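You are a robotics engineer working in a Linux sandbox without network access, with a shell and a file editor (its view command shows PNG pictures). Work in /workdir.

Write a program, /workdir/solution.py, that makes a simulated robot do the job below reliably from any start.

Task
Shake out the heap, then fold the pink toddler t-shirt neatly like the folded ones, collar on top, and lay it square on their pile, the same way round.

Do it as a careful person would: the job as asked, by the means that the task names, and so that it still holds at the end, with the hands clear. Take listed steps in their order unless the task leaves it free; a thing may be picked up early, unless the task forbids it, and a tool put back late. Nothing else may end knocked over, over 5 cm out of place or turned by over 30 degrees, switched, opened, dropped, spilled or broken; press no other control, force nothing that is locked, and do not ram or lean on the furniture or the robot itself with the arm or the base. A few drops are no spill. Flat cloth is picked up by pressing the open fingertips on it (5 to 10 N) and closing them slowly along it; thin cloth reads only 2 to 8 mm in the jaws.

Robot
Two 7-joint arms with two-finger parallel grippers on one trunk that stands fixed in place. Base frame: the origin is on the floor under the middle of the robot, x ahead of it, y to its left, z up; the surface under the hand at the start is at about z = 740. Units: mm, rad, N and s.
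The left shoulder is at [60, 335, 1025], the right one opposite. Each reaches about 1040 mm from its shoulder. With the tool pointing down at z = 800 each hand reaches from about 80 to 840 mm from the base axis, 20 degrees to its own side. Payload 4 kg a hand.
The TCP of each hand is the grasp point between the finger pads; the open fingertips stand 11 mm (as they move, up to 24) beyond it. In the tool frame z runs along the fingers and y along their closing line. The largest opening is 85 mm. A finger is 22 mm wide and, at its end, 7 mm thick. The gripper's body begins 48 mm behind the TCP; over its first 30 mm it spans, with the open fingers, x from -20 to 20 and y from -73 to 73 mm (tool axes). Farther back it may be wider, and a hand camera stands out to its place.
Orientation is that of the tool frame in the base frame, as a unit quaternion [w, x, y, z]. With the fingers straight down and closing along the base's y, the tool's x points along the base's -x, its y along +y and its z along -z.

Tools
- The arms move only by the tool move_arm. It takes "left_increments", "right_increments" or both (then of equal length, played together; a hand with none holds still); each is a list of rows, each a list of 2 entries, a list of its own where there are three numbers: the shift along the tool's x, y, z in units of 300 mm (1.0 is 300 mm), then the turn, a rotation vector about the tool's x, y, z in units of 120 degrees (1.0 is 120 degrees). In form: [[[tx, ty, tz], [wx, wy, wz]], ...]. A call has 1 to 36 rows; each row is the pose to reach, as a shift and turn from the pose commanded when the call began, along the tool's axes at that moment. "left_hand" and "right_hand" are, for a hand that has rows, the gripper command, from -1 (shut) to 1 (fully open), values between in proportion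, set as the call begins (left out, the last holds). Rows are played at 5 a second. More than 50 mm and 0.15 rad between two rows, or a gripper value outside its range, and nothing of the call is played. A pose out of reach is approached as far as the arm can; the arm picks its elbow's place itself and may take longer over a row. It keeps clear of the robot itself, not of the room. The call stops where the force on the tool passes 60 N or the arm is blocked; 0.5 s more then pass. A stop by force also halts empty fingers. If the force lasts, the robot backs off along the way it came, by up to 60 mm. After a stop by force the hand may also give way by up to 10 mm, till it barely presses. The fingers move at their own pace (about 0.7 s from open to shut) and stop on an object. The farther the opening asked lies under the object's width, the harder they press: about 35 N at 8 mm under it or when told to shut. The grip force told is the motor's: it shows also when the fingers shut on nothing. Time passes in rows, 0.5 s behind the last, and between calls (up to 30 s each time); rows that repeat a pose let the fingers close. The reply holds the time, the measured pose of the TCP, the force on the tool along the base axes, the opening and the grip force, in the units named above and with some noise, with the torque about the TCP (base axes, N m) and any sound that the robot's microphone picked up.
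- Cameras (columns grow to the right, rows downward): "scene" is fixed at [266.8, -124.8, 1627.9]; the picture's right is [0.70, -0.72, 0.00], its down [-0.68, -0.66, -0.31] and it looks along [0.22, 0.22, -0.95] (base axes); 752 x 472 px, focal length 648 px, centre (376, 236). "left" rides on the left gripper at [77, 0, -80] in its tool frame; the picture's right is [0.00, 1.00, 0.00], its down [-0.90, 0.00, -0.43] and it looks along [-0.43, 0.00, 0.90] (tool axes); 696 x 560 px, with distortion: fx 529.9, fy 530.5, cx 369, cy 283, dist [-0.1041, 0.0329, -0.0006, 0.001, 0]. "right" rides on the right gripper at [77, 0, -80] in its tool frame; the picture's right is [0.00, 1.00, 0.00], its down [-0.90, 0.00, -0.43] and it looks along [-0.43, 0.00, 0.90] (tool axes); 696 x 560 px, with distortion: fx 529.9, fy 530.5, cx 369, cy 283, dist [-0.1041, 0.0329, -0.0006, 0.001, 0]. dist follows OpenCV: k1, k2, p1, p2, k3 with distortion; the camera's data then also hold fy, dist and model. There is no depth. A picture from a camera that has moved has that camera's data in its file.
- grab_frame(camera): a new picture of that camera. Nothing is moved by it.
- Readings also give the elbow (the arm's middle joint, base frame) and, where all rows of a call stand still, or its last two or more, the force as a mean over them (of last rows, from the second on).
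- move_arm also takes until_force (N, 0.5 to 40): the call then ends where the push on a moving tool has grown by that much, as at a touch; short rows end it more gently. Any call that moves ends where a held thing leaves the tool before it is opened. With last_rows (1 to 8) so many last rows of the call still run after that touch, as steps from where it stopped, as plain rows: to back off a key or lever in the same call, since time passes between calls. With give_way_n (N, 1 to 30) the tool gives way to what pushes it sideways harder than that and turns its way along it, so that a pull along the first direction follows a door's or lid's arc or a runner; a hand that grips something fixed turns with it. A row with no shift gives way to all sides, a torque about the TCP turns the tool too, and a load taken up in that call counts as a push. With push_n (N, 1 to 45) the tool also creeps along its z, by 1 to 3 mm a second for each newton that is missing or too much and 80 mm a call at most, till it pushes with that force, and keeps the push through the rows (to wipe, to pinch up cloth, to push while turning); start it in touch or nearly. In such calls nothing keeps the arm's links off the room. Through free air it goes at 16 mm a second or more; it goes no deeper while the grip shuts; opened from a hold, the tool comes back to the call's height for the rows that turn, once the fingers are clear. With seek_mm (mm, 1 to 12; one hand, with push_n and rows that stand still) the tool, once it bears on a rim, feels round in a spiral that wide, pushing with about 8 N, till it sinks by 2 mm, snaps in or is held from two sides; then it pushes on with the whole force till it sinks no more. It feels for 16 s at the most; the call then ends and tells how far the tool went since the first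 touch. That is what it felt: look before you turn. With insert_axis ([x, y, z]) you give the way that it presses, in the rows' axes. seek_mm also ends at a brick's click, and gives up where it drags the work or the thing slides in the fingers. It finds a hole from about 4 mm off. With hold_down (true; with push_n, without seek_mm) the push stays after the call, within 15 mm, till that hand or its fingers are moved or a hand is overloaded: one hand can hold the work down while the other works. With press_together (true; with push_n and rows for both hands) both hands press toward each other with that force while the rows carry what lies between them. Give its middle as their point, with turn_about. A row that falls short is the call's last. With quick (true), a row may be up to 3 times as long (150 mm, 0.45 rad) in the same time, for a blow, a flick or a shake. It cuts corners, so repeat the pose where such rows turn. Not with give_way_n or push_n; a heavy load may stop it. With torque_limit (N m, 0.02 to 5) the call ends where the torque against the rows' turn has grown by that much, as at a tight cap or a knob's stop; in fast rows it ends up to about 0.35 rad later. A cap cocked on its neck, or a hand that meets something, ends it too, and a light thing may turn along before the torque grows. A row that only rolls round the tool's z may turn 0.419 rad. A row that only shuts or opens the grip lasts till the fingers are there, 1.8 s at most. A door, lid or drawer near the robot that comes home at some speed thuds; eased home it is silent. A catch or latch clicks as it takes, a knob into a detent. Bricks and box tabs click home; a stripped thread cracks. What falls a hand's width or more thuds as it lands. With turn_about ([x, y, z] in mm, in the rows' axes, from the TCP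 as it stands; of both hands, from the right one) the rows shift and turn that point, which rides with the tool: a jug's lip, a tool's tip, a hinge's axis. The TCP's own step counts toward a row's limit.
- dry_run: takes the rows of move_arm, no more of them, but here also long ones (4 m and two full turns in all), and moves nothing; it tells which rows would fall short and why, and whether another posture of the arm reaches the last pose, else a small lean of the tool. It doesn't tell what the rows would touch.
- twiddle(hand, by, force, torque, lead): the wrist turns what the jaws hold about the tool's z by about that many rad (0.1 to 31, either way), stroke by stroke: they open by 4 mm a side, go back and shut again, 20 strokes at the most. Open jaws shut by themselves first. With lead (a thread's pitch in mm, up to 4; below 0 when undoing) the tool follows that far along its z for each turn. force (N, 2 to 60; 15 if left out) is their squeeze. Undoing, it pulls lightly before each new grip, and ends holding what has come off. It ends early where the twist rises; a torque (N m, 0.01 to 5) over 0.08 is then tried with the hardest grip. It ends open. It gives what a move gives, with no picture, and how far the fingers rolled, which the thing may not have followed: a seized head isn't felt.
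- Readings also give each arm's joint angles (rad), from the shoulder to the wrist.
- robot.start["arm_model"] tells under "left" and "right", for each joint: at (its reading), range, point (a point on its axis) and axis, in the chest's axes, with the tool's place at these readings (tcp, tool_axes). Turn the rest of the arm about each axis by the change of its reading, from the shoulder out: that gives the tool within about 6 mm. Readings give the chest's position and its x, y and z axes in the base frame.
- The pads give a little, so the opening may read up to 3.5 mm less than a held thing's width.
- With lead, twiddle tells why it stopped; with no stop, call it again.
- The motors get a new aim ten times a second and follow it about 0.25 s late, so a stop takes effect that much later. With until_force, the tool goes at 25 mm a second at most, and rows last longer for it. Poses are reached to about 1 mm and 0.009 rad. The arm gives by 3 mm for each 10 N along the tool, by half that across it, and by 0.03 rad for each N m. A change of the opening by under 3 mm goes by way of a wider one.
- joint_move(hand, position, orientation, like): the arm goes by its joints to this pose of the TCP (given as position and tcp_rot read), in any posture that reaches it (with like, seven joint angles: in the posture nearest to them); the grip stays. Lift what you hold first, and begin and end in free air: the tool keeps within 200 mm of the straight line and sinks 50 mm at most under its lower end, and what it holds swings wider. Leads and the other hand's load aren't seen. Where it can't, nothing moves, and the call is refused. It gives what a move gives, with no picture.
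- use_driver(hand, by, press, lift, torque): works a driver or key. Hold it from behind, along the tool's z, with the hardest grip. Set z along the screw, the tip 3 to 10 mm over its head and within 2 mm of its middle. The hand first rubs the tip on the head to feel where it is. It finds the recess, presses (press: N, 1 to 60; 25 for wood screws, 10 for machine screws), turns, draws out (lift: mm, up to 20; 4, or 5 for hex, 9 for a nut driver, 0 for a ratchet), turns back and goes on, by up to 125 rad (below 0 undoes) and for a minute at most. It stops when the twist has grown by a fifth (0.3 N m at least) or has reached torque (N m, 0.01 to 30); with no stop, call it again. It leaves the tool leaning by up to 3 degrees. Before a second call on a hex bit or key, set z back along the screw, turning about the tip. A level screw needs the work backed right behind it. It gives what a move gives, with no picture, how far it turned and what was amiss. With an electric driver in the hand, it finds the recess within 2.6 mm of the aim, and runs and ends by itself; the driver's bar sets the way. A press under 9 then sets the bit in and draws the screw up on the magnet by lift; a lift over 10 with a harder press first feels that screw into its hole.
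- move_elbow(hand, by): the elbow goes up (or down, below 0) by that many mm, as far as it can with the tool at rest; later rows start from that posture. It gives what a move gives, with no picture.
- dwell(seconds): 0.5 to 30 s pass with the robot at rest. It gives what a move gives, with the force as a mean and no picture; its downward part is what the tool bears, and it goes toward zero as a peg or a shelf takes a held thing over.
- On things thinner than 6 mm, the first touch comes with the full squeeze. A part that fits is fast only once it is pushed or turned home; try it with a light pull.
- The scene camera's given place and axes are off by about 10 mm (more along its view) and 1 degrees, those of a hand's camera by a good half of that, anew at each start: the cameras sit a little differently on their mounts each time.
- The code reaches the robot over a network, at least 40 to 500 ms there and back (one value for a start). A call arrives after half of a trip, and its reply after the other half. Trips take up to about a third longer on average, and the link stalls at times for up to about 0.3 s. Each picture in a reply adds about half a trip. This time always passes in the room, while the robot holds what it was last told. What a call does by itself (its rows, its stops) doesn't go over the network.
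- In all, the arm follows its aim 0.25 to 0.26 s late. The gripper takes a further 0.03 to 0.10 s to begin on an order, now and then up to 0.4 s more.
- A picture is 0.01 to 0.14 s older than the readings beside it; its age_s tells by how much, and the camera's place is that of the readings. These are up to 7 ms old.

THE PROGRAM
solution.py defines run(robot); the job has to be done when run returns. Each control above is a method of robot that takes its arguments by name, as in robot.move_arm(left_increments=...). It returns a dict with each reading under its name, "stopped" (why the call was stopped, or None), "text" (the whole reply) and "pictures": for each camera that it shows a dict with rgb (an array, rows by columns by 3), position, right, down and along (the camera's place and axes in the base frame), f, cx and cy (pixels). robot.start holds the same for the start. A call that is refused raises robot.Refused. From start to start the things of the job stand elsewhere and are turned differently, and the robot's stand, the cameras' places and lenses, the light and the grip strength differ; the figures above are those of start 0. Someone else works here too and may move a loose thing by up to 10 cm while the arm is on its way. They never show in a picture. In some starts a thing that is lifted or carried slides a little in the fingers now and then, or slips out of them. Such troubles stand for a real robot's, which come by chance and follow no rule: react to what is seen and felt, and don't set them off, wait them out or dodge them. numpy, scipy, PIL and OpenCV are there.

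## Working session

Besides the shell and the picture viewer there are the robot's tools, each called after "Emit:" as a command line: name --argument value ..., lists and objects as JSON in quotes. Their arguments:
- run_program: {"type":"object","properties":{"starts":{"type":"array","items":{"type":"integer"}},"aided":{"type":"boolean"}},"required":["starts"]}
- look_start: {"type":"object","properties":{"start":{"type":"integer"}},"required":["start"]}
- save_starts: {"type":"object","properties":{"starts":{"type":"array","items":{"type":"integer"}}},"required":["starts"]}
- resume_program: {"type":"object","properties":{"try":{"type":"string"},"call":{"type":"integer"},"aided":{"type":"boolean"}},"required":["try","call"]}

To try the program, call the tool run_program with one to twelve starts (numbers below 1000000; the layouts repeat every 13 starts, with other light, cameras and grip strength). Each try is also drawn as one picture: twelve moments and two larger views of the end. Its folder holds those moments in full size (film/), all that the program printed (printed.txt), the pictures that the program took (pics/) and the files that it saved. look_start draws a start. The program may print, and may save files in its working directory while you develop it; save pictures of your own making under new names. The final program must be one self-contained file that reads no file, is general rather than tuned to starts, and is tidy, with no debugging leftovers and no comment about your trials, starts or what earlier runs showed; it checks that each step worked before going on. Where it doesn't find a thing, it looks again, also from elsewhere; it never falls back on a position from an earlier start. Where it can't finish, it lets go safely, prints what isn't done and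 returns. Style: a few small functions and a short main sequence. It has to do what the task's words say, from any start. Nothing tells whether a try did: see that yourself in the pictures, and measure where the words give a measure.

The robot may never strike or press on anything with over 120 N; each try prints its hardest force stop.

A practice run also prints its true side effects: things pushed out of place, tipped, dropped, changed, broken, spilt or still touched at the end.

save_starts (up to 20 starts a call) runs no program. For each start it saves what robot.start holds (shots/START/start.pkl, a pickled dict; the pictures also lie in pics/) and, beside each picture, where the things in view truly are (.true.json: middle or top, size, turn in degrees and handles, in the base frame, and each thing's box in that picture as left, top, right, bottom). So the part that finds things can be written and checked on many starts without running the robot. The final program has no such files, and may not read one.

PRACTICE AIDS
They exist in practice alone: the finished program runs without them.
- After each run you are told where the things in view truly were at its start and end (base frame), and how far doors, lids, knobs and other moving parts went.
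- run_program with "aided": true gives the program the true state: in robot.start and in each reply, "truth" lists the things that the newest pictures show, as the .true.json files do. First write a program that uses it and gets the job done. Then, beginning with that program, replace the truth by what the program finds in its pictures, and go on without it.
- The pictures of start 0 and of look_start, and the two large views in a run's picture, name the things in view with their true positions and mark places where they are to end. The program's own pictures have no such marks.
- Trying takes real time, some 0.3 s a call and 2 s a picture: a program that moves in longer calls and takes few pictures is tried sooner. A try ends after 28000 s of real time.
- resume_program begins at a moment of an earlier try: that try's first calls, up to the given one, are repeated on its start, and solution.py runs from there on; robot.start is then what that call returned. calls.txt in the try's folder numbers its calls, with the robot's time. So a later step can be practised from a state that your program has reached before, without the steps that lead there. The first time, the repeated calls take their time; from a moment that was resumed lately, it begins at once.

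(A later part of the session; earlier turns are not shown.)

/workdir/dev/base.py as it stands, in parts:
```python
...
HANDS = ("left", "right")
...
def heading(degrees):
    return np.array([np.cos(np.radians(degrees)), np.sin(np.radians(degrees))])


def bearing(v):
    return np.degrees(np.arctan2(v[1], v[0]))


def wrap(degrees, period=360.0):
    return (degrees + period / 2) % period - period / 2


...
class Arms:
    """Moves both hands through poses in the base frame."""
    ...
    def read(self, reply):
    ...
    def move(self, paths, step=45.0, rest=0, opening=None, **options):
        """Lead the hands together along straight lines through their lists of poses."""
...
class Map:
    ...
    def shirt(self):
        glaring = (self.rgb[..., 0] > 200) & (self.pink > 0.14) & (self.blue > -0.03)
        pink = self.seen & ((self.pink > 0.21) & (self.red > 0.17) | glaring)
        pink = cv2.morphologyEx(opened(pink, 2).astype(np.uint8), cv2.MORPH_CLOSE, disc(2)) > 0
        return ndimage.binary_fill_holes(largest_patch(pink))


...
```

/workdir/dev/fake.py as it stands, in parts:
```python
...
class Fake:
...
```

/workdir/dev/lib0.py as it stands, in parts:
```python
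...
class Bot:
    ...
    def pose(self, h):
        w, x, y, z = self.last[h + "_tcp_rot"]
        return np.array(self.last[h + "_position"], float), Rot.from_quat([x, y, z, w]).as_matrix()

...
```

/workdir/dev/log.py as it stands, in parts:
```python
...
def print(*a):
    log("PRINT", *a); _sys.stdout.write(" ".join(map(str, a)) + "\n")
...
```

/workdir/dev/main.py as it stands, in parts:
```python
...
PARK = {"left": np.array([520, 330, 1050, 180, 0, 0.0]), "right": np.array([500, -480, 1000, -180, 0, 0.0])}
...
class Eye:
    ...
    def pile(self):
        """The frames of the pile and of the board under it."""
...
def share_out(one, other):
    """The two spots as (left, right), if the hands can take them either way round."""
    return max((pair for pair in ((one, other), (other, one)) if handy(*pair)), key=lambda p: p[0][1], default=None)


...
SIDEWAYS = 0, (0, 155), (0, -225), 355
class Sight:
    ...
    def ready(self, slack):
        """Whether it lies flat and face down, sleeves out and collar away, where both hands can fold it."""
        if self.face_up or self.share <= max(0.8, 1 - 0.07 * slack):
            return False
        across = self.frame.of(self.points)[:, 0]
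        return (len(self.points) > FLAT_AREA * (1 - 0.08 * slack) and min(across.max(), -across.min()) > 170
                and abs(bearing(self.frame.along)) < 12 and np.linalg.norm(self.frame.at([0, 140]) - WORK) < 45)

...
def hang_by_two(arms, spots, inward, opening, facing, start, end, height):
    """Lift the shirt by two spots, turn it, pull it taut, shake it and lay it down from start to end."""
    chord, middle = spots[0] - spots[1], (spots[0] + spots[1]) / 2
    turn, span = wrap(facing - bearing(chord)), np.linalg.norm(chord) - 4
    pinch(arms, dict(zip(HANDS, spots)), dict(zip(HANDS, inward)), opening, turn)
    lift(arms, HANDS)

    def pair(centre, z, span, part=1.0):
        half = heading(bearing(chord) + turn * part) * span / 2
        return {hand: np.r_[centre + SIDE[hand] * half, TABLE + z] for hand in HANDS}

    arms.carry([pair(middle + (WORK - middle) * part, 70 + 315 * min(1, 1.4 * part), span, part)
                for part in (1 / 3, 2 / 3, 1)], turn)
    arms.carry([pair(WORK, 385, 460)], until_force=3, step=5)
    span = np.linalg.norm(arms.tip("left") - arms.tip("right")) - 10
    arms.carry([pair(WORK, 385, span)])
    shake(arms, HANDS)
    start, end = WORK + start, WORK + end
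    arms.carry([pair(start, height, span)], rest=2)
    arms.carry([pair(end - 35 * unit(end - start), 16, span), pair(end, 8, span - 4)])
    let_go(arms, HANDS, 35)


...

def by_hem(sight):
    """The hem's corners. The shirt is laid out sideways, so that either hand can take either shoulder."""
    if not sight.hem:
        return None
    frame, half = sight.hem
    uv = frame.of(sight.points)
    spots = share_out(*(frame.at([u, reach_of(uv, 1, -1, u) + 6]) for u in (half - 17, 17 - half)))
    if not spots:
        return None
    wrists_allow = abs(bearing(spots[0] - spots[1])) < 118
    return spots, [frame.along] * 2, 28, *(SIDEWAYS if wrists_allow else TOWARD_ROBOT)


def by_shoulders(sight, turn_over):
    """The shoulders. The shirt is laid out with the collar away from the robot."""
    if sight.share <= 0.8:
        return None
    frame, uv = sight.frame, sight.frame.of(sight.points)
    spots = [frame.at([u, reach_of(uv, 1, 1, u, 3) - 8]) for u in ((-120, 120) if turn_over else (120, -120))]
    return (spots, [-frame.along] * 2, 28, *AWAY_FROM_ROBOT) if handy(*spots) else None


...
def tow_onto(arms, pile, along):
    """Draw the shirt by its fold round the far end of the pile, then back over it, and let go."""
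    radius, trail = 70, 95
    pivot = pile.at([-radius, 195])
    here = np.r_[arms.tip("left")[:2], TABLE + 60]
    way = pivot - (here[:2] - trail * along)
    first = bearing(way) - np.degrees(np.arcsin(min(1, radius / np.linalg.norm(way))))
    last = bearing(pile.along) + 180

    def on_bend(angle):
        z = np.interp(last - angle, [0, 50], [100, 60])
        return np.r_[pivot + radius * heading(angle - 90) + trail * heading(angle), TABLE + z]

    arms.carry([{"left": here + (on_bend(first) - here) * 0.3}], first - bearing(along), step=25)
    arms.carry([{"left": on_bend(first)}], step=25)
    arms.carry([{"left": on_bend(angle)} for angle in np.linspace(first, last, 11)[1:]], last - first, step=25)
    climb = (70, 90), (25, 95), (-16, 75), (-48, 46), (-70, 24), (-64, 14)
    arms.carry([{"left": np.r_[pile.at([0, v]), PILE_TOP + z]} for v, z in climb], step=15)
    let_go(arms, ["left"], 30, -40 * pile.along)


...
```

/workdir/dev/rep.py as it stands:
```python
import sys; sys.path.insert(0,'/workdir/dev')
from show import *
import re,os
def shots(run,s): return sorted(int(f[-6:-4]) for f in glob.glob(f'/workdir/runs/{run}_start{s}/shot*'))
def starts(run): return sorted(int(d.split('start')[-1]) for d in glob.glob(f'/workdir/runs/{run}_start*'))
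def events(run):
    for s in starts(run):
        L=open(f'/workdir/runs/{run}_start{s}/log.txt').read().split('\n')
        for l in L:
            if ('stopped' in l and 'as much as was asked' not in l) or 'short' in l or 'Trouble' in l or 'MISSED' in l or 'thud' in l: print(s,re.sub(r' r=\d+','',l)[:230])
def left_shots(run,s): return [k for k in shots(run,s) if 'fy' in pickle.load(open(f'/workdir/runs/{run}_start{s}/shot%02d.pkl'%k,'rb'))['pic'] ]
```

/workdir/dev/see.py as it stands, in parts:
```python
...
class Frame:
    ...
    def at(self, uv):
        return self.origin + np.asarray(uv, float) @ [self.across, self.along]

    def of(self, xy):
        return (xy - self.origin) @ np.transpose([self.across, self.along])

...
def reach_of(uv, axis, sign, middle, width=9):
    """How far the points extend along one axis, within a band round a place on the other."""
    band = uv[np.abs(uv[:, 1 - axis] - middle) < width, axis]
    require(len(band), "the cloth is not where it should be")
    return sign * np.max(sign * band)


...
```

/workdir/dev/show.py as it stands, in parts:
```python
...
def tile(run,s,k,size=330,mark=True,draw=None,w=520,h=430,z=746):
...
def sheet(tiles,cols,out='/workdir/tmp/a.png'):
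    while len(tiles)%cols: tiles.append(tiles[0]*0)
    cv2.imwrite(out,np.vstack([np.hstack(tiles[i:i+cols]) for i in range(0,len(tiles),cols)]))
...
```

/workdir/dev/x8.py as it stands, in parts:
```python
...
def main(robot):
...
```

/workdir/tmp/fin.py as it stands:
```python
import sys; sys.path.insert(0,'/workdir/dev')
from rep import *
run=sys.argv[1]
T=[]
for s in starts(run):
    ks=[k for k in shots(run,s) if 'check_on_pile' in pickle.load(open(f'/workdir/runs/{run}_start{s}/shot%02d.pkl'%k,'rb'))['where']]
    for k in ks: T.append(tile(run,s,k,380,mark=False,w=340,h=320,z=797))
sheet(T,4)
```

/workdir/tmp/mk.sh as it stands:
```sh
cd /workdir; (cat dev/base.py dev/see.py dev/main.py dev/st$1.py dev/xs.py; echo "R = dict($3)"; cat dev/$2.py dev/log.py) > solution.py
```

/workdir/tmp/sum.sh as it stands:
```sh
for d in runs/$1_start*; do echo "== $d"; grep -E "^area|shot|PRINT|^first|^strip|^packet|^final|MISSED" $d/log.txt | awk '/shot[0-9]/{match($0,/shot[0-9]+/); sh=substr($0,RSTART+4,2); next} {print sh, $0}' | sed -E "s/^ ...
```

View /workdir/tmp/a.png

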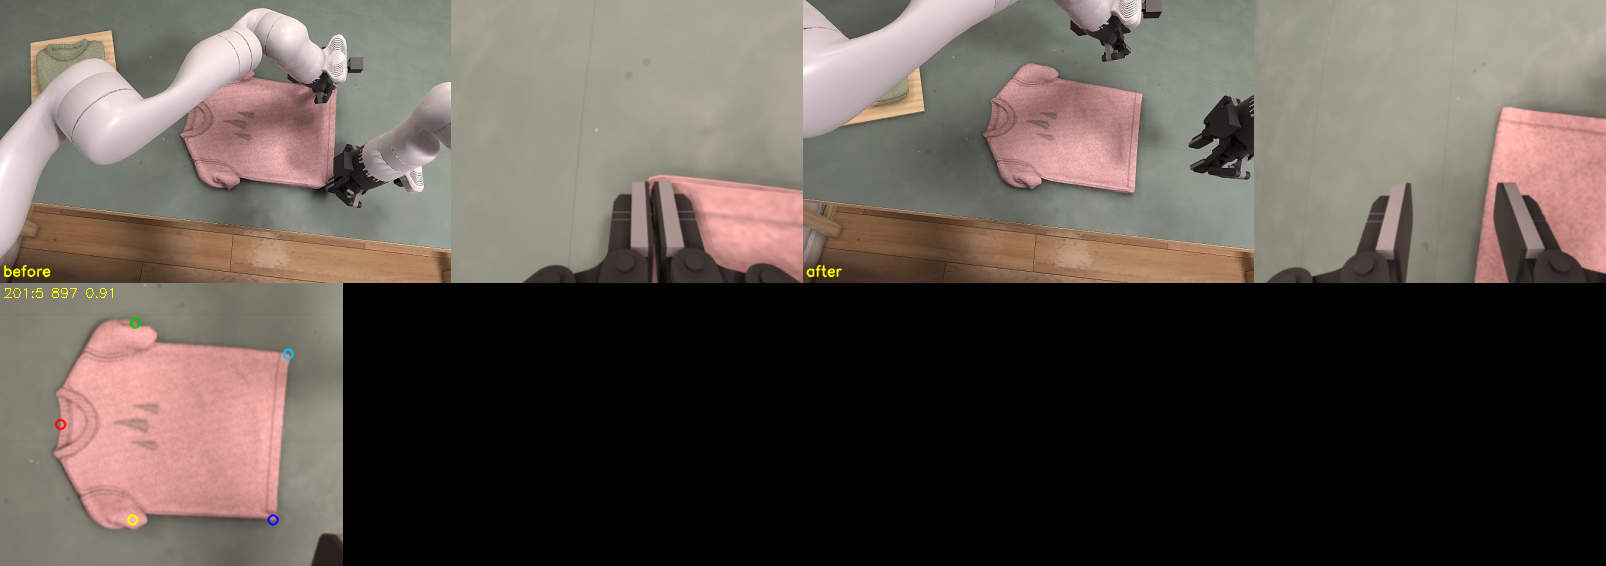

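```bash
cd /workdir && cat > tmp/s1.py <<'E'
import sys; sys.path.insert(0,'/workdir/dev')
from rep import *
L=[(201,13),(201,15),(201,16),(201,17),(201,18),(201,22),(201,23),(201,24),(209,8),(209,13),(209,14),(209,16),(209,17),(208,13),(208,35),(208,36),(208,38),(208,41),(208,15),(208,18)]
sheet([tile('044',s,k,310) for s,k in L],5)
E
python3 tmp/s1.py; python3 - <<'E'
import sys; sys.path.insert(0,'/workdir/dev')
from rep import *
events('044')
E
```

```text
201 #137 lift<hang_by_two t=278.2 | l [631, -157, 818] F[-0.2, 0.1, 0.2] w0.1 e110 | r [450, -256, 821] F[0.0, 0.7, 0.5] w1.3 e-302 stopped in row 14 (left hand): the held thing left the tool; the commanded pose is now the measured on
208 PRINT Trouble: the shirt is not square on the pile
209 #50 hang_by_two<open_further t=105.7 | l [693, -59, 1145] F[-0.6, 0.9, 0.0] w0.0 e178 | r [438, -76, 1148] F[-0.6, 0.4, -0.2] w2.2 e-300 stopped in row 8 (left hand): the held thing left the tool; the commanded pose is now the mea
209 #68 hang_by_two<open_further t=145.3 | l [508, -10, 970] F[0.9, 0.7, 3.1] w2.7 e146 | r [633, -130, 972] F[-0.6, 0.1, 5.5] w0.0 e-274 stopped in row 5 (right hand): the held thing left the tool; the commanded pose is now the measu
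209 PRINT While spreading: stopped in row 5 (right hand): the held thing left the tool; the commanded pose is now the measured one
209 MISSED ['right']
```

View /workdir/tmp/a.png

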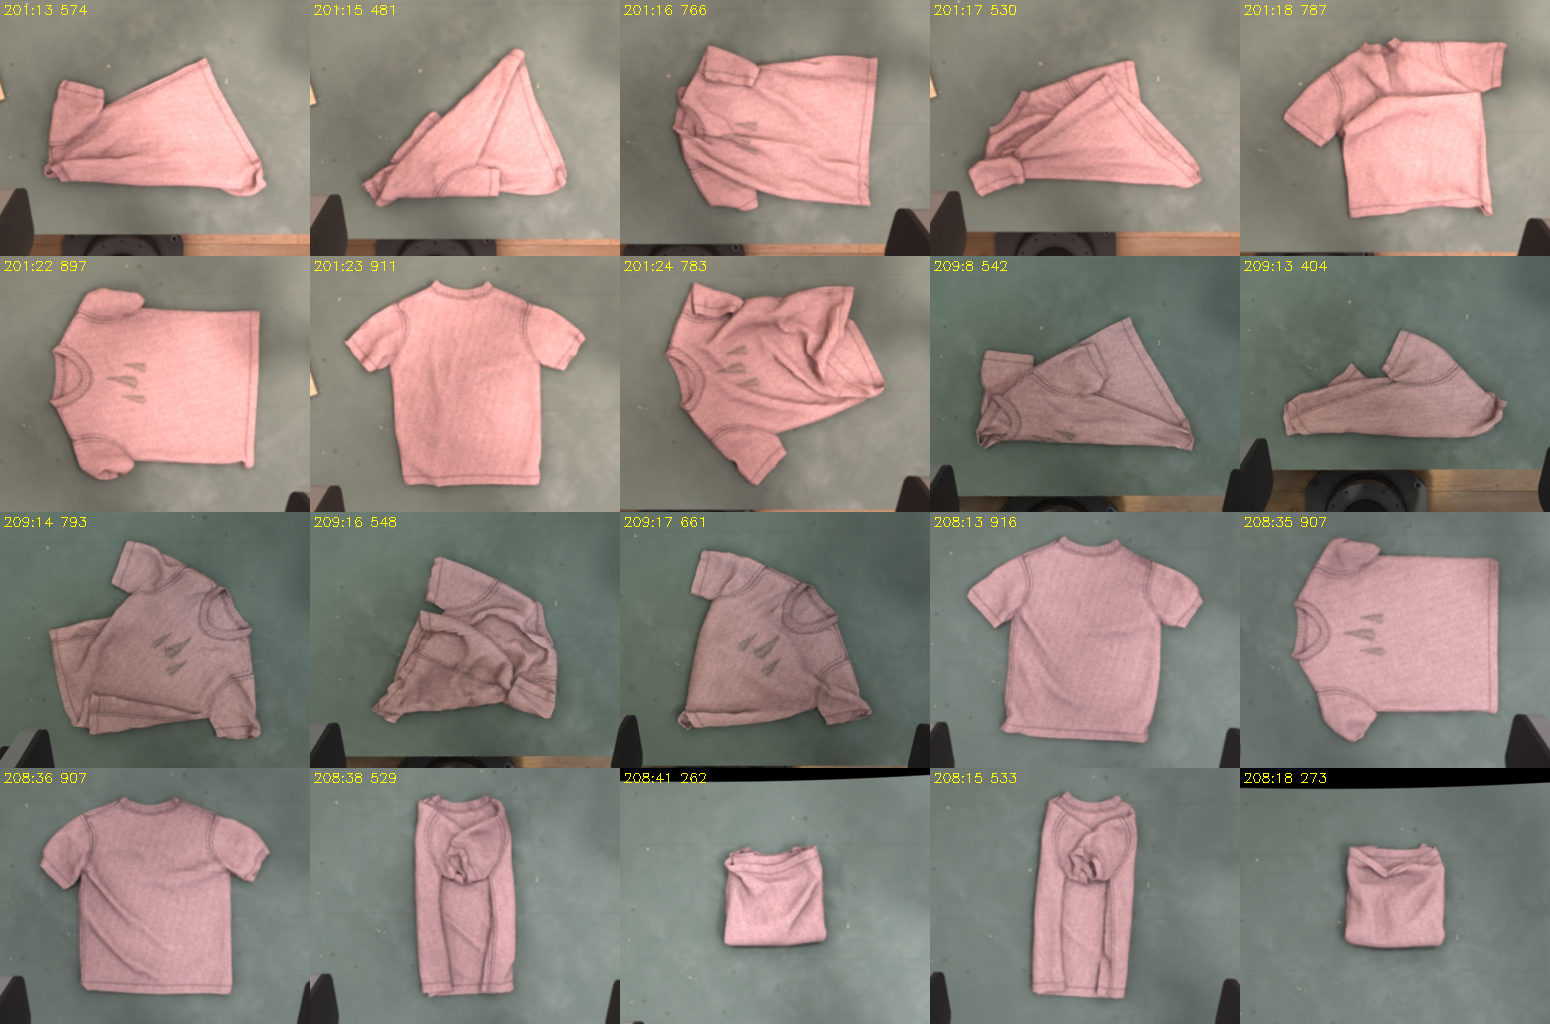

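```bash
cd /workdir && python3 - <<'E'
s=open('dev/main.py').read()
def rep(a,b):
    global s
    assert s.count(a)==1,a
    s=s.replace(a,b)
a=s.index('def by_hem'); b=s.index('def by_shoulders')
s=s[:a]+'''def by_hem(sight):
    """The hem's corners, pinched across the closed sides so that no finger slips into the shirt.

    The shirt is laid out sideways, so that either hand can take either shoulder."""
    if not sight.hem:
        return None
    frame, half = sight.hem
    uv = frame.of(sight.points)
    uv = uv[(np.abs(uv[:, 0]) < half + 12) & (uv[:, 1] > -20)]
    levels = {side: reach_of(uv, 1, -1, side * (half - 17)) + 13 for side in (1, -1)}
    spots = share_out(*(frame.at([reach_of(uv, 0, side, v, 3) - 7 * side, v]) for side, v in levels.items()))
    return spots and (spots, (spots[1] - spots[0], spots[0] - spots[1]), 26, *SIDEWAYS)


'''+s[b:]
rep('turn, span = wrap(facing - bearing(chord)), np.linalg.norm(chord) - 4','turn, span = facing - 90 - wrap(bearing(chord) - 90), np.linalg.norm(chord) - 4')
rep('1 - 0.07 * slack','1 - 0.04 * slack')
rep('pivot = pile.at([-radius, 195])','pivot = pile.at([-radius - 6, 195])')
rep('climb = (70, 90), (25, 95), (-16, 75), (-48, 46), (-70, 24), (-64, 14)','climb = (70, 90), (27, 95), (-13, 75), (-44, 46), (-66, 24), (-60, 14)')
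open('dev/main.py','w').write(s)
E
cat dev/base.py dev/see.py dev/main.py dev/log.py > solution.py
cat > tmp/k3.py <<'E'
import sys,os; sys.path.insert(0,'/workdir/dev')
from fake import *
import pickle as _pickle
exec(open('/workdir/solution.py').read().split('# ---- development')[0]); log=lambda *a:print('.',*a)
mv=Fake.move_arm
def move_arm(s,**k):
    if k.get('until_force')==15: k.pop('until_force')
    return mv(s,**k)
Fake.move_arm=move_arm
for c,b in (((660,-70),90),((430,-70),90),((540,-200),28),((540,-100),0),((540,60),150),((560,20),180),((560,-20),192),((620,-150),120),((560,50),-12)):
    r=Fake(3); arms=Arms(r); arms.move({h:[PARK[h]] for h in HANDS})
    spots=share_out(np.array(c)+heading(b)*121,np.array(c)-heading(b)*121)
    print('==',c,b,spots and round(bearing(spots[0]-spots[1])))
    if spots:
        try: hang_by_two(arms,spots,(spots[1]-spots[0],spots[0]-spots[1]),26,*SIDEWAYS)
        except Trouble as t: print('Trouble',t)
        print({h:arms.pose[h].round().tolist() for h in HANDS})
E
python3 tmp/k3.py
```

```text
== (660, -70) 90 90
. pinch {'left': [660.0, 51.0, 764.0, 180.0, 0.0, 0.0], 'right': [660.0, -191.0, 764.0, -180.0, 0.0, 0.0]} 112
{'left': [684.0, -223.0, 939.0, 90.0, 19.0, -31.0], 'right': [448.0, -361.0, 943.0, -270.0, 0.0, 15.0]}
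== (430, -70) 90 90
. pinch {'left': [430.0, 51.0, 764.0, 180.0, 0.0, 0.0], 'right': [430.0, -191.0, 764.0, -180.0, 0.0, 0.0]} 112
{'left': [684.0, -223.0, 939.0, 90.0, 19.0, -31.0], 'right': [448.0, -361.0, 943.0, -270.0, 0.0, 15.0]}
== (540, -200) 28 28
. pinch {'left': [645.0, -139.0, 764.0, 118.0, 5.0, -9.0], 'right': [433.0, -257.0, 764.0, -242.0, -0.0, 1.0]} 113
{'left': [684.0, -223.0, 939.0, 90.0, 19.0, -31.0], 'right': [448.0, -361.0, 943.0, -270.0, 0.0, 15.0]}
== (540, -100) 0 0
. pinch {'left': [661.0, -94.0, 763.0, 90.0, 0.0, -15.0], 'right': [419.0, -106.0, 763.0, -90.0, 0.0, 15.0]} 116
{'left': [684.0, -223.0, 939.0, 90.0, 19.0, -31.0], 'right': [448.0, -361.0, 943.0, -90.0, 0.0, 15.0]}
== (540, 60) 150 150
. pinch {'left': [435.0, 121.0, 764.0, 240.0, -0.0, -0.0], 'right': [644.0, -2.0, 764.0, -120.0, 2.0, 3.0]} 112
{'left': [684.0, -223.0, 939.0, 90.0, 19.0, -31.0], 'right': [448.0, -361.0, 943.0, -270.0, 0.0, 15.0]}
== (560, 20) 180 180
. pinch {'left': [439.0, 26.0, 763.0, 270.0, -0.0, -15.0], 'right': [681.0, 14.0, 763.0, -90.0, 0.0, 15.0]} 116
{'left': [684.0, -223.0, 939.0, 90.0, 19.0, -31.0], 'right': [448.0, -361.0, 943.0, -270.0, 0.0, 15.0]}
== (560, -20) 192 12
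. pinch {'left': [677.0, 9.0, 764.0, 102.0, 2.0, -10.0], 'right': [442.0, -48.0, 764.0, -78.0, -1.0, 7.0]} 113
{'left': [684.0, -223.0, 939.0, 90.0, 19.0, -31.0], 'right': [448.0, -361.0, 943.0, -90.0, 0.0, 15.0]}
== (620, -150) 120 120
. pinch {'left': [560.0, -45.0, 764.0, 210.0, 0.0, 0.0], 'right': [680.0, -255.0, 764.0, -150.0, 0.0, 0.0]} 112
{'left': [684.0, -223.0, 939.0, 90.0, 19.0, -31.0], 'right': [448.0, -361.0, 943.0, -270.0, 0.0, 15.0]}
== (560, 50) -12 168
. pinch {'left': [442.0, 78.0, 764.0, 258.0, -1.0, -7.0], 'right': [677.0, 21.0, 764.0, -102.0, 2.0, 10.0]} 113
{'left': [684.0, -223.0, 939.0, 90.0, 19.0, -31.0], 'right': [448.0, -361.0, 943.0, -270.0, 0.0, 15.0]}
```

```bash
cd /workdir && sed -i 's/^LAST_RESTART = .*/LAST_RESTART = 1200.0/; s/^LAST_HANG = .*/LAST_HANG = 1700.0/' dev/base.py && cat dev/base.py dev/see.py dev/main.py dev/log.py > solution.py && timeout 500 python3 tmp/k2.py 2>&1 | grep -v "gap 5[0-9][0-9]" | tail -32
```

```text
. pile [155. 165.] 15
. packet [666. -78.] -6 [168. 176.] 0.93
. packet [595. 461.] 29 [180. 177.] 0.88
. final [9. 6.] 0
. groove 0.12
. print 1020.8955
The shirt lies folded on the pile.
262.2000000000001
. area 307.02 hem None share 0 front False []
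. area 439.34 hem None share 0 front False ['one']
. area 692.24 hem None share 0 front False ['one', 'tips']
. area 654.43 hem [663.0, -55.0] share 0.66 front False ['one', 'tips', 'tips']
. print 1113.7871
. area 894.01 hem [568.0, -310.0] share 1.0 front True ['one', 'tips', 'tips', 'hem']
. print 0.0
. area 927.5 hem [435.0, -70.0] share 1.0 front False ['one', 'tips', 'tips', 'hem', 'shoulders']
. first side [83. 84. 82. 80. 78.] 1.0
. strip [160. 349.] [158. 159. 158. 153. 147.] [-1.  0. -1. -2. -3.]
   ['move_arm', 'pinch', 'fold'] gap 47 err 1 q7 2.5 ey 335 {'left': [429.0, -2.0, 846.0], 'right': [440.0, -126.0, 846.0]}
   ['move_arm', 'pinch', 'fold'] gap 47 err 0 q7 2.6 ey 335 {'left': [429.0, -2.0, 832.0], 'right': [440.0, -126.0, 832.0]}
   ['move_arm', 'stay', 'press_and_close'] gap 47 err 0 q7 2.6 ey 335 {'left': [429.0, -2.0, 832.0], 'right': [440.0, -126.0, 832.0]}
   ['move_arm', 'stay', 'press_and_close'] gap 47 err 0 q7 2.6 ey 335 {'left': [429.0, -2.0, 832.0], 'right': [440.0, -126.0, 832.0]}
   ['move_arm', 'carry', 'fold'] gap 47 err 0 q7 2.6 ey 335 {'left': [734.0, 12.0, 788.0], 'right': [733.0, -113.0, 788.0]}
   ['move_arm', 'let_go', 'fold'] gap 46 err 0 q7 2.1 ey 335 {'left': [733.0, 67.0, 944.0], 'right': [732.0, -169.0, 944.0]}
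. pile [154. 164.] 16
. packet [676. -65.] -4 [162. 177.] 0.9
. packet [553. 463.] 8 [171. 178.] 0.88
. final [ 8. 10.] 3
. groove 0.14
. print 929.8799
The shirt lies folded on the pile.
261.20000000000016
```

Emit:
run_program --starts '[212,213,214,215,216,217,218,219,220,221,222,223]'

```text
start 212: the program ran to its end; ended at 731 s after 341 calls; force stops 0; side effects: none; picture: runs/050_start212/film.png
truly, at the start (base frame, mm): pink toddler t-shirt middle [518.0, -34.0, 761.0], its own corners (two of the hem, then the upper outer ends) [[461.0, 29.0, 743.0], [426.0, -41.0, 743.0], [472.0, -101.0, 741.0], [565.0, 31.0, 741.0]], the middle of its top edge [516.0, -86.0, 741.0], 25% lying open; folded toddler t-shirt middle [651.0, 356.0, 776.0], turned -103.0 degrees; folded toddler t-shirt middle [659.0, 350.0, 756.0], turned -105.0 degrees; shirt board middle [657.0, 360.0, 743.0], turned -104.0 degrees
truly, at the end (base frame, mm): pink toddler t-shirt middle [653.0, 354.0, 798.0], its own corners (two of the hem, then the upper outer ends) [[736.0, 364.0, 791.0], [703.0, 296.0, 794.0], [671.0, 368.0, 805.0], [665.0, 329.0, 791.0]], the middle of its top edge [738.0, 336.0, 794.0], 30% lying open; folded toddler t-shirt middle [651.0, 356.0, 776.0], turned -103.0 degrees; folded toddler t-shirt middle [659.0, 350.0, 756.0], turned -105.0 degrees; shirt board middle [657.0, 360.0, 743.0], turned -104.0 degrees
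While spreading: stopped in row 9 (left hand): the held thing left the tool; the commanded pose is now the measured one
The shirt lies folded on the pile.

start 213: the program ran to its end; ended at 325 s after 151 calls; force stops 0; side effects: none; picture: runs/050_start213/film.png
truly, at the start (base frame, mm): pink toddler t-shirt middle [530.0, -29.0, 761.0], its own corners (two of the hem, then the upper outer ends) [[445.0, -37.0, 743.0], [479.0, -107.0, 743.0], [555.0, -107.0, 741.0], [507.0, 47.0, 741.0]], the middle of its top edge [570.0, -63.0, 741.0], 24% lying open; folded toddler t-shirt middle [552.0, 305.0, 776.0], turned -70.0 degrees; folded toddler t-shirt middle [559.0, 317.0, 756.0], turned -72.0 degrees; shirt board middle [555.0, 311.0, 743.0], turned -71.0 degrees
truly, at the end (base frame, mm): pink toddler t-shirt middle [557.0, 308.0, 797.0], its own corners (two of the hem, then the upper outer ends) [[630.0, 368.0, 788.0], [651.0, 286.0, 795.0], [560.0, 327.0, 807.0], [565.0, 313.0, 791.0]], the middle of its top edge [637.0, 335.0, 788.0], 29% lying open; folded toddler t-shirt middle [552.0, 305.0, 776.0], turned -70.0 degrees; folded toddler t-shirt middle [559.0, 317.0, 756.0], turned -72.0 degrees; shirt board middle [555.0, 311.0, 743.0], turned -71.0 degrees
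The shirt lies folded on the pile.

start 214: the program ran to its end; ended at 555 s after 282 calls; force stops 0; side effects: none; picture: runs/050_start214/film.png
truly, at the start (base frame, mm): pink toddler t-shirt middle [528.0, -38.0, 759.0], its own corners (two of the hem, then the upper outer ends) [[528.0, -57.0, 741.0], [436.0, -12.0, 749.0], [488.0, -38.0, 750.0], [625.0, -64.0, 741.0]], the middle of its top edge [480.0, 70.0, 742.0], 32% lying open; folded toddler t-shirt middle [660.0, 306.0, 776.0], turned -70.0 degrees; folded toddler t-shirt middle [666.0, 318.0, 756.0], turned -73.0 degrees; shirt board middle [663.0, 313.0, 743.0], turned -71.0 degrees
truly, at the end (base frame, mm): pink toddler t-shirt middle [657.0, 305.0, 797.0], its own corners (two of the hem, then the upper outer ends) [[721.0, 379.0, 793.0], [753.0, 296.0, 792.0], [650.0, 278.0, 791.0], [671.0, 308.0, 791.0]], the middle of its top edge [739.0, 331.0, 790.0], 30% lying open; folded toddler t-shirt middle [660.0, 306.0, 776.0], turned -70.0 degrees; folded toddler t-shirt middle [666.0, 318.0, 756.0], turned -73.0 degrees; shirt board middle [663.0, 313.0, 743.0], turned -71.0 degrees
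Trouble: the first side lies crooked
The shirt lies folded on the pile.

start 215: the program ran to its end; ended at 368 s after 163 calls; force stops 0; side effects: none; picture: runs/050_start215/film.png
truly, at the start (base frame, mm): pink toddler t-shirt middle [533.0, -15.0, 761.0], its own corners (two of the hem, then the upper outer ends) [[507.0, -96.0, 743.0], [584.0, -92.0, 743.0], [614.0, -22.0, 741.0], [453.0, -6.0, 741.0]], the middle of its top edge [579.0, 9.0, 741.0], 24% lying open; folded toddler t-shirt middle [598.0, 450.0, 776.0], turned -61.0 degrees; folded toddler t-shirt middle [602.0, 459.0, 756.0], turned -63.0 degrees; shirt board middle [600.0, 457.0, 743.0], turned -62.0 degrees
truly, at the end (base frame, mm): pink toddler t-shirt middle [595.0, 450.0, 798.0], its own corners (two of the hem, then the upper outer ends) [[642.0, 540.0, 791.0], [684.0, 457.0, 793.0], [599.0, 474.0, 796.0], [617.0, 433.0, 798.0]], the middle of its top edge [666.0, 495.0, 789.0], 29% lying open; folded toddler t-shirt middle [598.0, 450.0, 776.0], turned -61.0 degrees; folded toddler t-shirt middle [602.0, 459.0, 756.0], turned -63.0 degrees; shirt board middle [600.0, 457.0, 743.0], turned -62.0 degrees
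The shirt lies folded on the pile.

start 216: the program ran to its end; ended at 363 s after 149 calls; force stops 0; side effects: none; picture: runs/050_start216/film.png
truly, at the start (base frame, mm): pink toddler t-shirt middle [540.0, -17.0, 759.0], its own corners (two of the hem, then the upper outer ends) [[558.0, -22.0, 741.0], [491.0, -99.0, 749.0], [529.0, -56.0, 750.0], [590.0, 70.0, 741.0]], the middle of its top edge [423.0, -35.0, 742.0], 32% lying open; folded toddler t-shirt middle [522.0, 421.0, 776.0], turned -86.0 degrees; folded toddler t-shirt middle [532.0, 427.0, 756.0], turned -89.0 degrees; shirt board middle [527.0, 427.0, 743.0], turned -87.0 degrees
truly, at the end (base frame, mm): pink toddler t-shirt middle [517.0, 429.0, 797.0], its own corners (two of the hem, then the upper outer ends) [[597.0, 484.0, 792.0], [605.0, 390.0, 798.0], [507.0, 429.0, 795.0], [533.0, 402.0, 791.0]], the middle of its top edge [605.0, 415.0, 795.0], 30% lying open; shirt board middle [527.0, 427.0, 743.0], turned -87.0 degrees
The shirt lies folded on the pile.

start 217: the program ran to its end; ended at 341 s after 170 calls; force stops 0; side effects: none; picture: runs/050_start217/film.png
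truly, at the start (base frame, mm): pink toddler t-shirt middle [506.0, -22.0, 761.0], its own corners (two of the hem, then the upper outer ends) [[552.0, 50.0, 743.0], [476.0, 66.0, 743.0], [430.0, 5.0, 741.0], [581.0, -51.0, 741.0]], the middle of its top edge [455.0, -33.0, 741.0], 25% lying open; folded toddler t-shirt middle [524.0, 349.0, 776.0], turned -69.0 degrees; folded toddler t-shirt middle [531.0, 361.0, 756.0], turned -71.0 degrees; shirt board middle [528.0, 356.0, 743.0], turned -70.0 degrees
truly, at the end (base frame, mm): pink toddler t-shirt middle [517.0, 352.0, 798.0], its own corners (two of the hem, then the upper outer ends) [[583.0, 411.0, 794.0], [600.0, 349.0, 794.0], [515.0, 332.0, 803.0], [524.0, 373.0, 793.0]], the middle of its top edge [597.0, 382.0, 792.0], 29% lying open; folded toddler t-shirt middle [524.0, 349.0, 776.0], turned -69.0 degrees; folded toddler t-shirt middle [531.0, 361.0, 756.0], turned -71.0 degrees; shirt board middle [528.0, 356.0, 743.0], turned -70.0 degrees
The shirt lies folded on the pile.

start 218: the program ran to its end; ended at 374 s after 165 calls; force stops 0; side effects: none; picture: runs/050_start218/film.png
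truly, at the start (base frame, mm): pink toddler t-shirt middle [500.0, -22.0, 759.0], its own corners (two of the hem, then the upper outer ends) [[483.0, -16.0, 741.0], [552.0, 59.0, 749.0], [512.0, 17.0, 750.0], [447.0, -108.0, 741.0]], the middle of its top edge [618.0, -8.0, 742.0], 32% lying open; folded toddler t-shirt middle [544.0, 453.0, 776.0], turned -84.0 degrees; folded toddler t-shirt middle [554.0, 460.0, 756.0], turned -86.0 degrees; shirt board middle [549.0, 458.0, 743.0], turned -85.0 degrees
truly, at the end (base frame, mm): pink toddler t-shirt middle [552.0, 455.0, 797.0], its own corners (two of the hem, then the upper outer ends) [[621.0, 502.0, 792.0], [623.0, 407.0, 795.0], [589.0, 469.0, 797.0], [556.0, 439.0, 791.0]], the middle of its top edge [637.0, 467.0, 779.0], 31% lying open; folded toddler t-shirt middle [544.0, 453.0, 776.0], turned -84.0 degrees; folded toddler t-shirt middle [554.0, 460.0, 756.0], turned -86.0 degrees; shirt board middle [549.0, 458.0, 743.0], turned -85.0 degrees
The shirt lies folded on the pile.

start 219: the program ran to its end; ended at 390 s after 162 calls; force stops 0; side effects: none; picture: runs/050_start219/film.png
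truly, at the start (base frame, mm): pink toddler t-shirt middle [510.0, -29.0, 761.0], its own corners (two of the hem, then the upper outer ends) [[507.0, 56.0, 743.0], [435.0, 25.0, 743.0], [431.0, -50.0, 741.0], [588.0, -10.0, 741.0]], the middle of its top edge [474.0, -67.0, 741.0], 25% lying open; folded toddler t-shirt middle [569.0, 343.0, 776.0], turned -63.0 degrees; folded toddler t-shirt middle [574.0, 354.0, 756.0], turned -66.0 degrees; shirt board middle [572.0, 349.0, 743.0], turned -64.0 degrees
truly, at the end (base frame, mm): pink toddler t-shirt middle [562.0, 353.0, 797.0], its own corners (two of the hem, then the upper outer ends) [[619.0, 428.0, 791.0], [652.0, 359.0, 794.0], [565.0, 365.0, 809.0], [584.0, 356.0, 792.0]], the middle of its top edge [631.0, 398.0, 788.0], 28% lying open; folded toddler t-shirt middle [570.0, 343.0, 776.0], turned -63.0 degrees; folded toddler t-shirt middle [574.0, 354.0, 756.0], turned -66.0 degrees; shirt board middle [572.0, 349.0, 743.0], turned -64.0 degrees
The shirt lies folded on the pile.

start 220: the program ran to its end; ended at 591 s after 230 calls; force stops 0; side effects: none; picture: runs/050_start220/film.png
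truly, at the start (base frame, mm): pink toddler t-shirt middle [525.0, -39.0, 759.0], its own corners (two of the hem, then the upper outer ends) [[522.0, -58.0, 741.0], [438.0, 0.0, 749.0], [485.0, -33.0, 750.0], [617.0, -79.0, 741.0]], the middle of its top edge [494.0, 75.0, 742.0], 32% lying open; folded toddler t-shirt middle [531.0, 375.0, 776.0], turned -75.0 degrees; folded toddler t-shirt middle [539.0, 387.0, 756.0], turned -78.0 degrees; shirt board middle [535.0, 382.0, 743.0], turned -76.0 degrees
truly, at the end (base frame, mm): pink toddler t-shirt middle [529.0, 372.0, 797.0], its own corners (two of the hem, then the upper outer ends) [[587.0, 453.0, 792.0], [622.0, 357.0, 796.0], [529.0, 380.0, 799.0], [538.0, 366.0, 791.0]], the middle of its top edge [617.0, 385.0, 789.0], 31% lying open; folded toddler t-shirt middle [532.0, 375.0, 776.0], turned -75.0 degrees; folded toddler t-shirt middle [539.0, 387.0, 756.0], turned -78.0 degrees; shirt board middle [535.0, 382.0, 743.0], turned -76.0 degrees
The shirt lies folded on the pile.

start 221: the program ran to its end; ended at 1764 s after 886 calls; force stops 0; side effects: none; picture: runs/050_start221/film.png
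truly, at the start (base frame, mm): pink toddler t-shirt middle [502.0, -29.0, 759.0], its own corners (two of the hem, then the upper outer ends) [[484.0, -30.0, 741.0], [522.0, 65.0, 749.0], [499.0, 11.0, 750.0], [483.0, -128.0, 741.0]], the middle of its top edge [607.0, 26.0, 742.0], 32% lying open; folded toddler t-shirt middle [628.0, 321.0, 776.0], turned -103.0 degrees; folded toddler t-shirt middle [637.0, 315.0, 756.0], turned -106.0 degrees; shirt board middle [635.0, 325.0, 743.0], turned -104.0 degrees
truly, at the end (base frame, mm): pink toddler t-shirt middle [639.0, 324.0, 799.0], its own corners (two of the hem, then the upper outer ends) [[737.0, 327.0, 795.0], [716.0, 270.0, 792.0], [642.0, 315.0, 810.0], [632.0, 334.0, 793.0]], the middle of its top edge [718.0, 310.0, 801.0], 28% lying open; folded toddler t-shirt middle [628.0, 321.0, 776.0], turned -103.0 degrees; folded toddler t-shirt middle [637.0, 315.0, 756.0], turned -106.0 degrees; shirt board middle [635.0, 325.0, 743.0], turned -104.0 degrees
Trouble: the sides lie crooked
While spreading: the cloth slipped out of the fingers
While spreading: the cloth hangs over the table's edge
The shirt lies folded on the pile.

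start 222: the program ran to its end; ended at 383 s after 181 calls; force stops 0; side effects: none; picture: runs/050_start222/film.png
truly, at the start (base frame, mm): pink toddler t-shirt middle [514.0, -7.0, 761.0], its own corners (two of the hem, then the upper outer ends) [[596.0, -28.0, 743.0], [587.0, 50.0, 743.0], [515.0, 74.0, 741.0], [511.0, -87.0, 741.0]], the middle of its top edge [487.0, 37.0, 741.0], 25% lying open; folded toddler t-shirt middle [625.0, 374.0, 776.0], turned -65.0 degrees; folded toddler t-shirt middle [630.0, 387.0, 756.0], turned -68.0 degrees; shirt board middle [627.0, 381.0, 743.0], turned -67.0 degrees
truly, at the end (base frame, mm): pink toddler t-shirt middle [630.0, 369.0, 797.0], its own corners (two of the hem, then the upper outer ends) [[687.0, 448.0, 792.0], [727.0, 363.0, 793.0], [627.0, 383.0, 796.0], [642.0, 355.0, 791.0]], the middle of its top edge [709.0, 397.0, 790.0], 29% lying open; folded toddler t-shirt middle [625.0, 374.0, 776.0], turned -65.0 degrees; folded toddler t-shirt middle [630.0, 387.0, 756.0], turned -68.0 degrees; shirt board middle [627.0, 381.0, 743.0], turned -67.0 degrees
The shirt lies folded on the pile.

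start 223: the program ran to its end; ended at 339 s after 165 calls; force stops 0; side effects: none; picture: runs/050_start223/film.png
truly, at the start (base frame, mm): pink toddler t-shirt middle [527.0, -32.0, 761.0], its own corners (two of the hem, then the upper outer ends) [[443.0, -15.0, 743.0], [456.0, -92.0, 743.0], [529.0, -113.0, 741.0], [527.0, 48.0, 741.0]], the middle of its top edge [555.0, -76.0, 741.0], 25% lying open; folded toddler t-shirt middle [627.0, 361.0, 776.0], turned -57.0 degrees; folded toddler t-shirt middle [631.0, 369.0, 756.0], turned -60.0 degrees; shirt board middle [629.0, 368.0, 743.0], turned -59.0 degrees
truly, at the end (base frame, mm): pink toddler t-shirt middle [629.0, 360.0, 797.0], its own corners (two of the hem, then the upper outer ends) [[663.0, 447.0, 791.0], [710.0, 374.0, 795.0], [635.0, 387.0, 796.0], [650.0, 349.0, 792.0]], the middle of its top edge [710.0, 403.0, 785.0], 31% lying open; folded toddler t-shirt middle [627.0, 361.0, 776.0], turned -57.0 degrees; folded toddler t-shirt middle [631.0, 369.0, 756.0], turned -60.0 degrees; shirt board middle [629.0, 368.0, 743.0], turned -59.0 degrees
The shirt lies folded on the pile.
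```

```bash
cd /workdir && mkdir -p old/050 && cp dev/base.py dev/see.py dev/main.py dev/log.py solution.py old/050/ && bash tmp/sum.sh 050 && python3 tmp/fin.py 050
```

```text
== runs/050_start212
>05:234,0F|one>06:461,0F|tips>07:709,0F|tips>08:650,0.72F|hem>09:904,0.98F|09 PRINT While spreading: stopped in row 9 (left hand): the held thing left the tool; the commanded |shoulders>10:228,0F|tips>11:365,0F|one>12:390,0F|tips>13:407,0F|tips>14:641,0F|tips>15:565,0.42F|hem>17:659,0F|one>18:440,0F|tips>19:632,0.62F|hem>20:908,0.97T|shoulders>21:930,1.0F|22 first side [84. 89. 92. 92. 91.] 1.0|23 strip [163. 344.] [154. 161. 163. 161. 161.] [-3. -1.  0.  1. -1.]|26 packet [658. -70.] -3 [165. 173.] 0.89|27 packet [656. 352.] -15 [165. 184.] 0.91|27 final [-3.  9.] -1|27 PRINT The shirt lies folded on the pile.|
== runs/050_start213
>05:234,0F|one>06:506,0F|tips>07:704,0F|tips>08:691,0.73F|hem>09:905,1.0F|shoulders>10:935,1.0F|11 first side [77. 80. 85. 86. 90.] 1.0|12 strip [163. 344.] [148. 154. 160. 159. 163.] [1. 2. 1. 1. 0.]|15 packet [673. -54.] 0 [163. 176.] 0.92|16 packet [565. 309.] 17 [168. 181.] 0.9|16 final [-1. 14.] -2|16 PRINT The shirt lies folded on the pile.|
== runs/050_start214
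>05:304,0F|one>06:381,0F|tips>08:807,0.76F|hem>10:925,0.95T|shoulders>11:922,0.98F|12 first side [75. 76. 75. 74. 71.] 1.0|12 PRINT Trouble: the first side lies crooked|>13:709,0F|one>14:431,0.48F|hem>16:865,0.66F|tips>18:663,0F|tips>21:647,0.66F|hem>22:912,1.0F|shoulders>23:939,1.0F|24 first side [70. 75. 78. 79. 81.] 0.95|25 strip [168. 348.] [152. 159. 164. 165. 168.] [1. 2. 1. 1. 0.]|28 packet [671. -82.] -2 [169. 175.] 0.93|29 packet [662. 309.] 21 [174. 182.] 0.9|29 final [3. 5.] 2|29 PRINT The shirt lies folded on the pile.|
== runs/050_start215
>05:232,0F|one>06:561,0F|tips>08:699,0F|tips>09:648,0.69F|hem>10:875,1.0F|shoulders>11:943,1.0F|12 first side [76. 80. 82. 85. 87.] 1.0|13 strip [162. 344.] [151. 158. 159. 158. 162.] [2. 2. 2. 2. 0.]|16 packet [667. -70.] 3 [164. 172.] 0.92|17 packet [596. 453.] 29 [168. 179.] 0.9|17 final [3. 4.] 0|17 PRINT The shirt lies folded on the pile.|
== runs/050_start216
>05:302,0F|one>06:422,0F|tips>07:854,0.73F|hem>09:896,0.99T|shoulders>10:949,1.0F|11 first side [81. 84. 85. 85. 84.] 0.99|12 strip [162. 349.] [153. 156. 161. 162. 161.] [-4. -1. -0.  0. -1.]|15 packet [670. -81.] -5 [166. 170.] 0.92|16 packet [524. 430.] 0 [174. 180.] 0.89|16 final [6. 5.] -3|16 PRINT The shirt lies folded on the pile.|
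== runs/050_start217
>05:234,0F|one>06:473,0F|tips>07:564,0F|tips>08:655,0.72F|hem>09:894,1.0F|shoulders>10:930,1.0F|11 first side [74. 81. 86. 90. 92.] 1.0|12 strip [158. 345.] [145. 151. 155. 157. 158.] [-2. -1. -1. -0. -0.]|15 packet [659. -62.] 2 [159. 170.] 0.94|16 packet [520. 353.] 18 [171. 179.] 0.9|16 final [3. 1.] -3|16 PRINT The shirt lies folded on the pile.|
== runs/050_start218
>05:305,0F|one>06:439,0F|tips>08:336,0F|tips>09:744,0.62F|hem>11:885,0.92T|shoulders>12:929,1.0F|13 first side [81. 86. 87. 89. 91.] 1.0|14 strip [167. 341.] [154. 163. 166. 166. 167.] [ 4.  1.  0.  0. -0.]|17 packet [660. -54.] 4 [168. 176.] 0.89|18 packet [556. 456.] 7 [175. 183.] 0.89|18 final [ 0. 16.] 2|18 PRINT The shirt lies folded on the pile.|
== runs/050_start219
>05:234,0F|one>06:469,0F|tips>08:662,0F|tips>09:679,0.72F|hem>10:863,0.99F|shoulders>11:939,1.0F|12 first side [84. 86. 88. 91. 95.] 1.0|13 strip [159. 345.] [145. 150. 155. 155. 159.] [-2. -0. -1. -1.  0.]|16 packet [665. -46.] 6 [159. 173.] 0.92|17 packet [566. 356.] 27 [165. 180.] 0.89|17 final [11.  6.] 1|17 PRINT The shirt lies folded on the pile.|
== runs/050_start220
>05:303,0F|one>06:372,0F|tips>07:702,0.73F|hem>08:887,0.99T|shoulders>09:928,0.93F|hem>10:802,0.71F|tips>11:648,0F|tips>12:638,0.63F|hem>13:891,0.98F|shoulders>14:931,1.0F|15 first side [74. 77. 80. 83. 86.] 1.0|16 strip [171. 345.] [148. 159. 165. 167. 170.] [2. 3. 1. 1. 0.]|19 packet [680. -76.] 0 [172. 173.] 0.92|20 packet [537. 373.] 16 [181. 182.] 0.88|20 final [-2.  7.] 2|20 PRINT The shirt lies folded on the pile.|
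== runs/050_start221
>05:308,0F|one>06:488,0F|tips>08:661,0F|tips>09:617,0.71F|hem>10:889,0.94T|shoulders>11:928,1.0F|12 first side [82. 86. 90. 93. 93.] 1.0|13 strip [154. 346.] [138. 148. 154. 153. 150.] [ 0.  0. -0. -0. -1.]|13 PRINT Trouble: the sides lie crooked|>14:493,0F|middle>15:319,0F|one>16:426,0F|tips>17:417,0F|tips>18:674,0F|18 PRINT While spreading: the cloth slipped out of the fingers|tips>19:180,0F|one>20:370,0F|tips>21:519,0.48F|hem>22:742,0.42F|hem>23:623,0.45F|tips>25:610,0.63F|hem>26:681,0.67F|tips>27:492,0.58F|one>28:494,0F|tips>29:527,0.53F|hem>30:676,0.7F|tips>31:526,0.58F|hem>32:666,0.68F|tips>33:505,0.5F|hem>34:681,0.69F|one>35:430,0F|tips>36:409,0F|tips>37:612,0.57F|hem>38:747,0.73F|tips>39:508,0.43F|hem>40:521,0.48F|hem>41:790,0.57F|one>42:480,0F|tips>43:559,0F|tips>44:643,0.73F|hem>45:903,1.0F|45 MISS ['left']|shoulders>46:934,0.93F|hem>47:825,0.7F|tips>48:739,0.53F|48 PRINT While spreading: the cloth hangs over the table's edge|hem>49:739,0.53F|one>50:485,0F|tips>51:648,0.7F|51 MISS ['left']|hem>52:901,1.0F|shoulders>53:943,1.0F|54 first side [74. 81. 84. 85. 87.] 1.0|55 strip [171. 348.] [143. 154. 163. 166. 170.] [ 2.  3.  3.  2. -0.]|58 packet [670. -65.] 2 [173. 174.] 0.9|59 packet [647. 329.] -18 [173. 176.] 0.86|59 final [ 9. 17.] -4|59 PRINT The shirt lies folded on the pile.|
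== runs/050_start222
>05:235,0F|one>06:460,0F|tips>07:589,0.57F|hem>08:760,0.74F|tips>09:620,0F|tips>10:651,0.73F|hem>11:909,0.86T|shoulders>12:932,1.0F|13 first side [76. 81. 83. 83. 83.] 1.0|14 strip [165. 341.] [154. 160. 165. 163. 163.] [ 1.  2. -0.  0. -1.]|17 packet [678. -83.] 2 [164. 174.] 0.93|18 packet [635. 368.] 24 [168. 178.] 0.91|18 final [-8. 10.] 1|18 PRINT The shirt lies folded on the pile.|
== runs/050_start223
>05:232,0F|one>06:491,0F|tips>08:672,0F|tips>09:668,0.7F|hem>11:888,0.99F|shoulders>12:936,1.0F|13 first side [73. 78. 80. 82. 84.] 1.0|14 strip [168. 343.] [150. 160. 166. 165. 166.] [ 4.  3.  0. -0. -1.]|17 packet [666. -65.] 2 [167. 173.] 0.93|18 packet [634. 365.] 30 [177. 184.] 0.88|18 final [ 1. 11.] -2|18 PRINT The shirt lies folded on the pile.|
```

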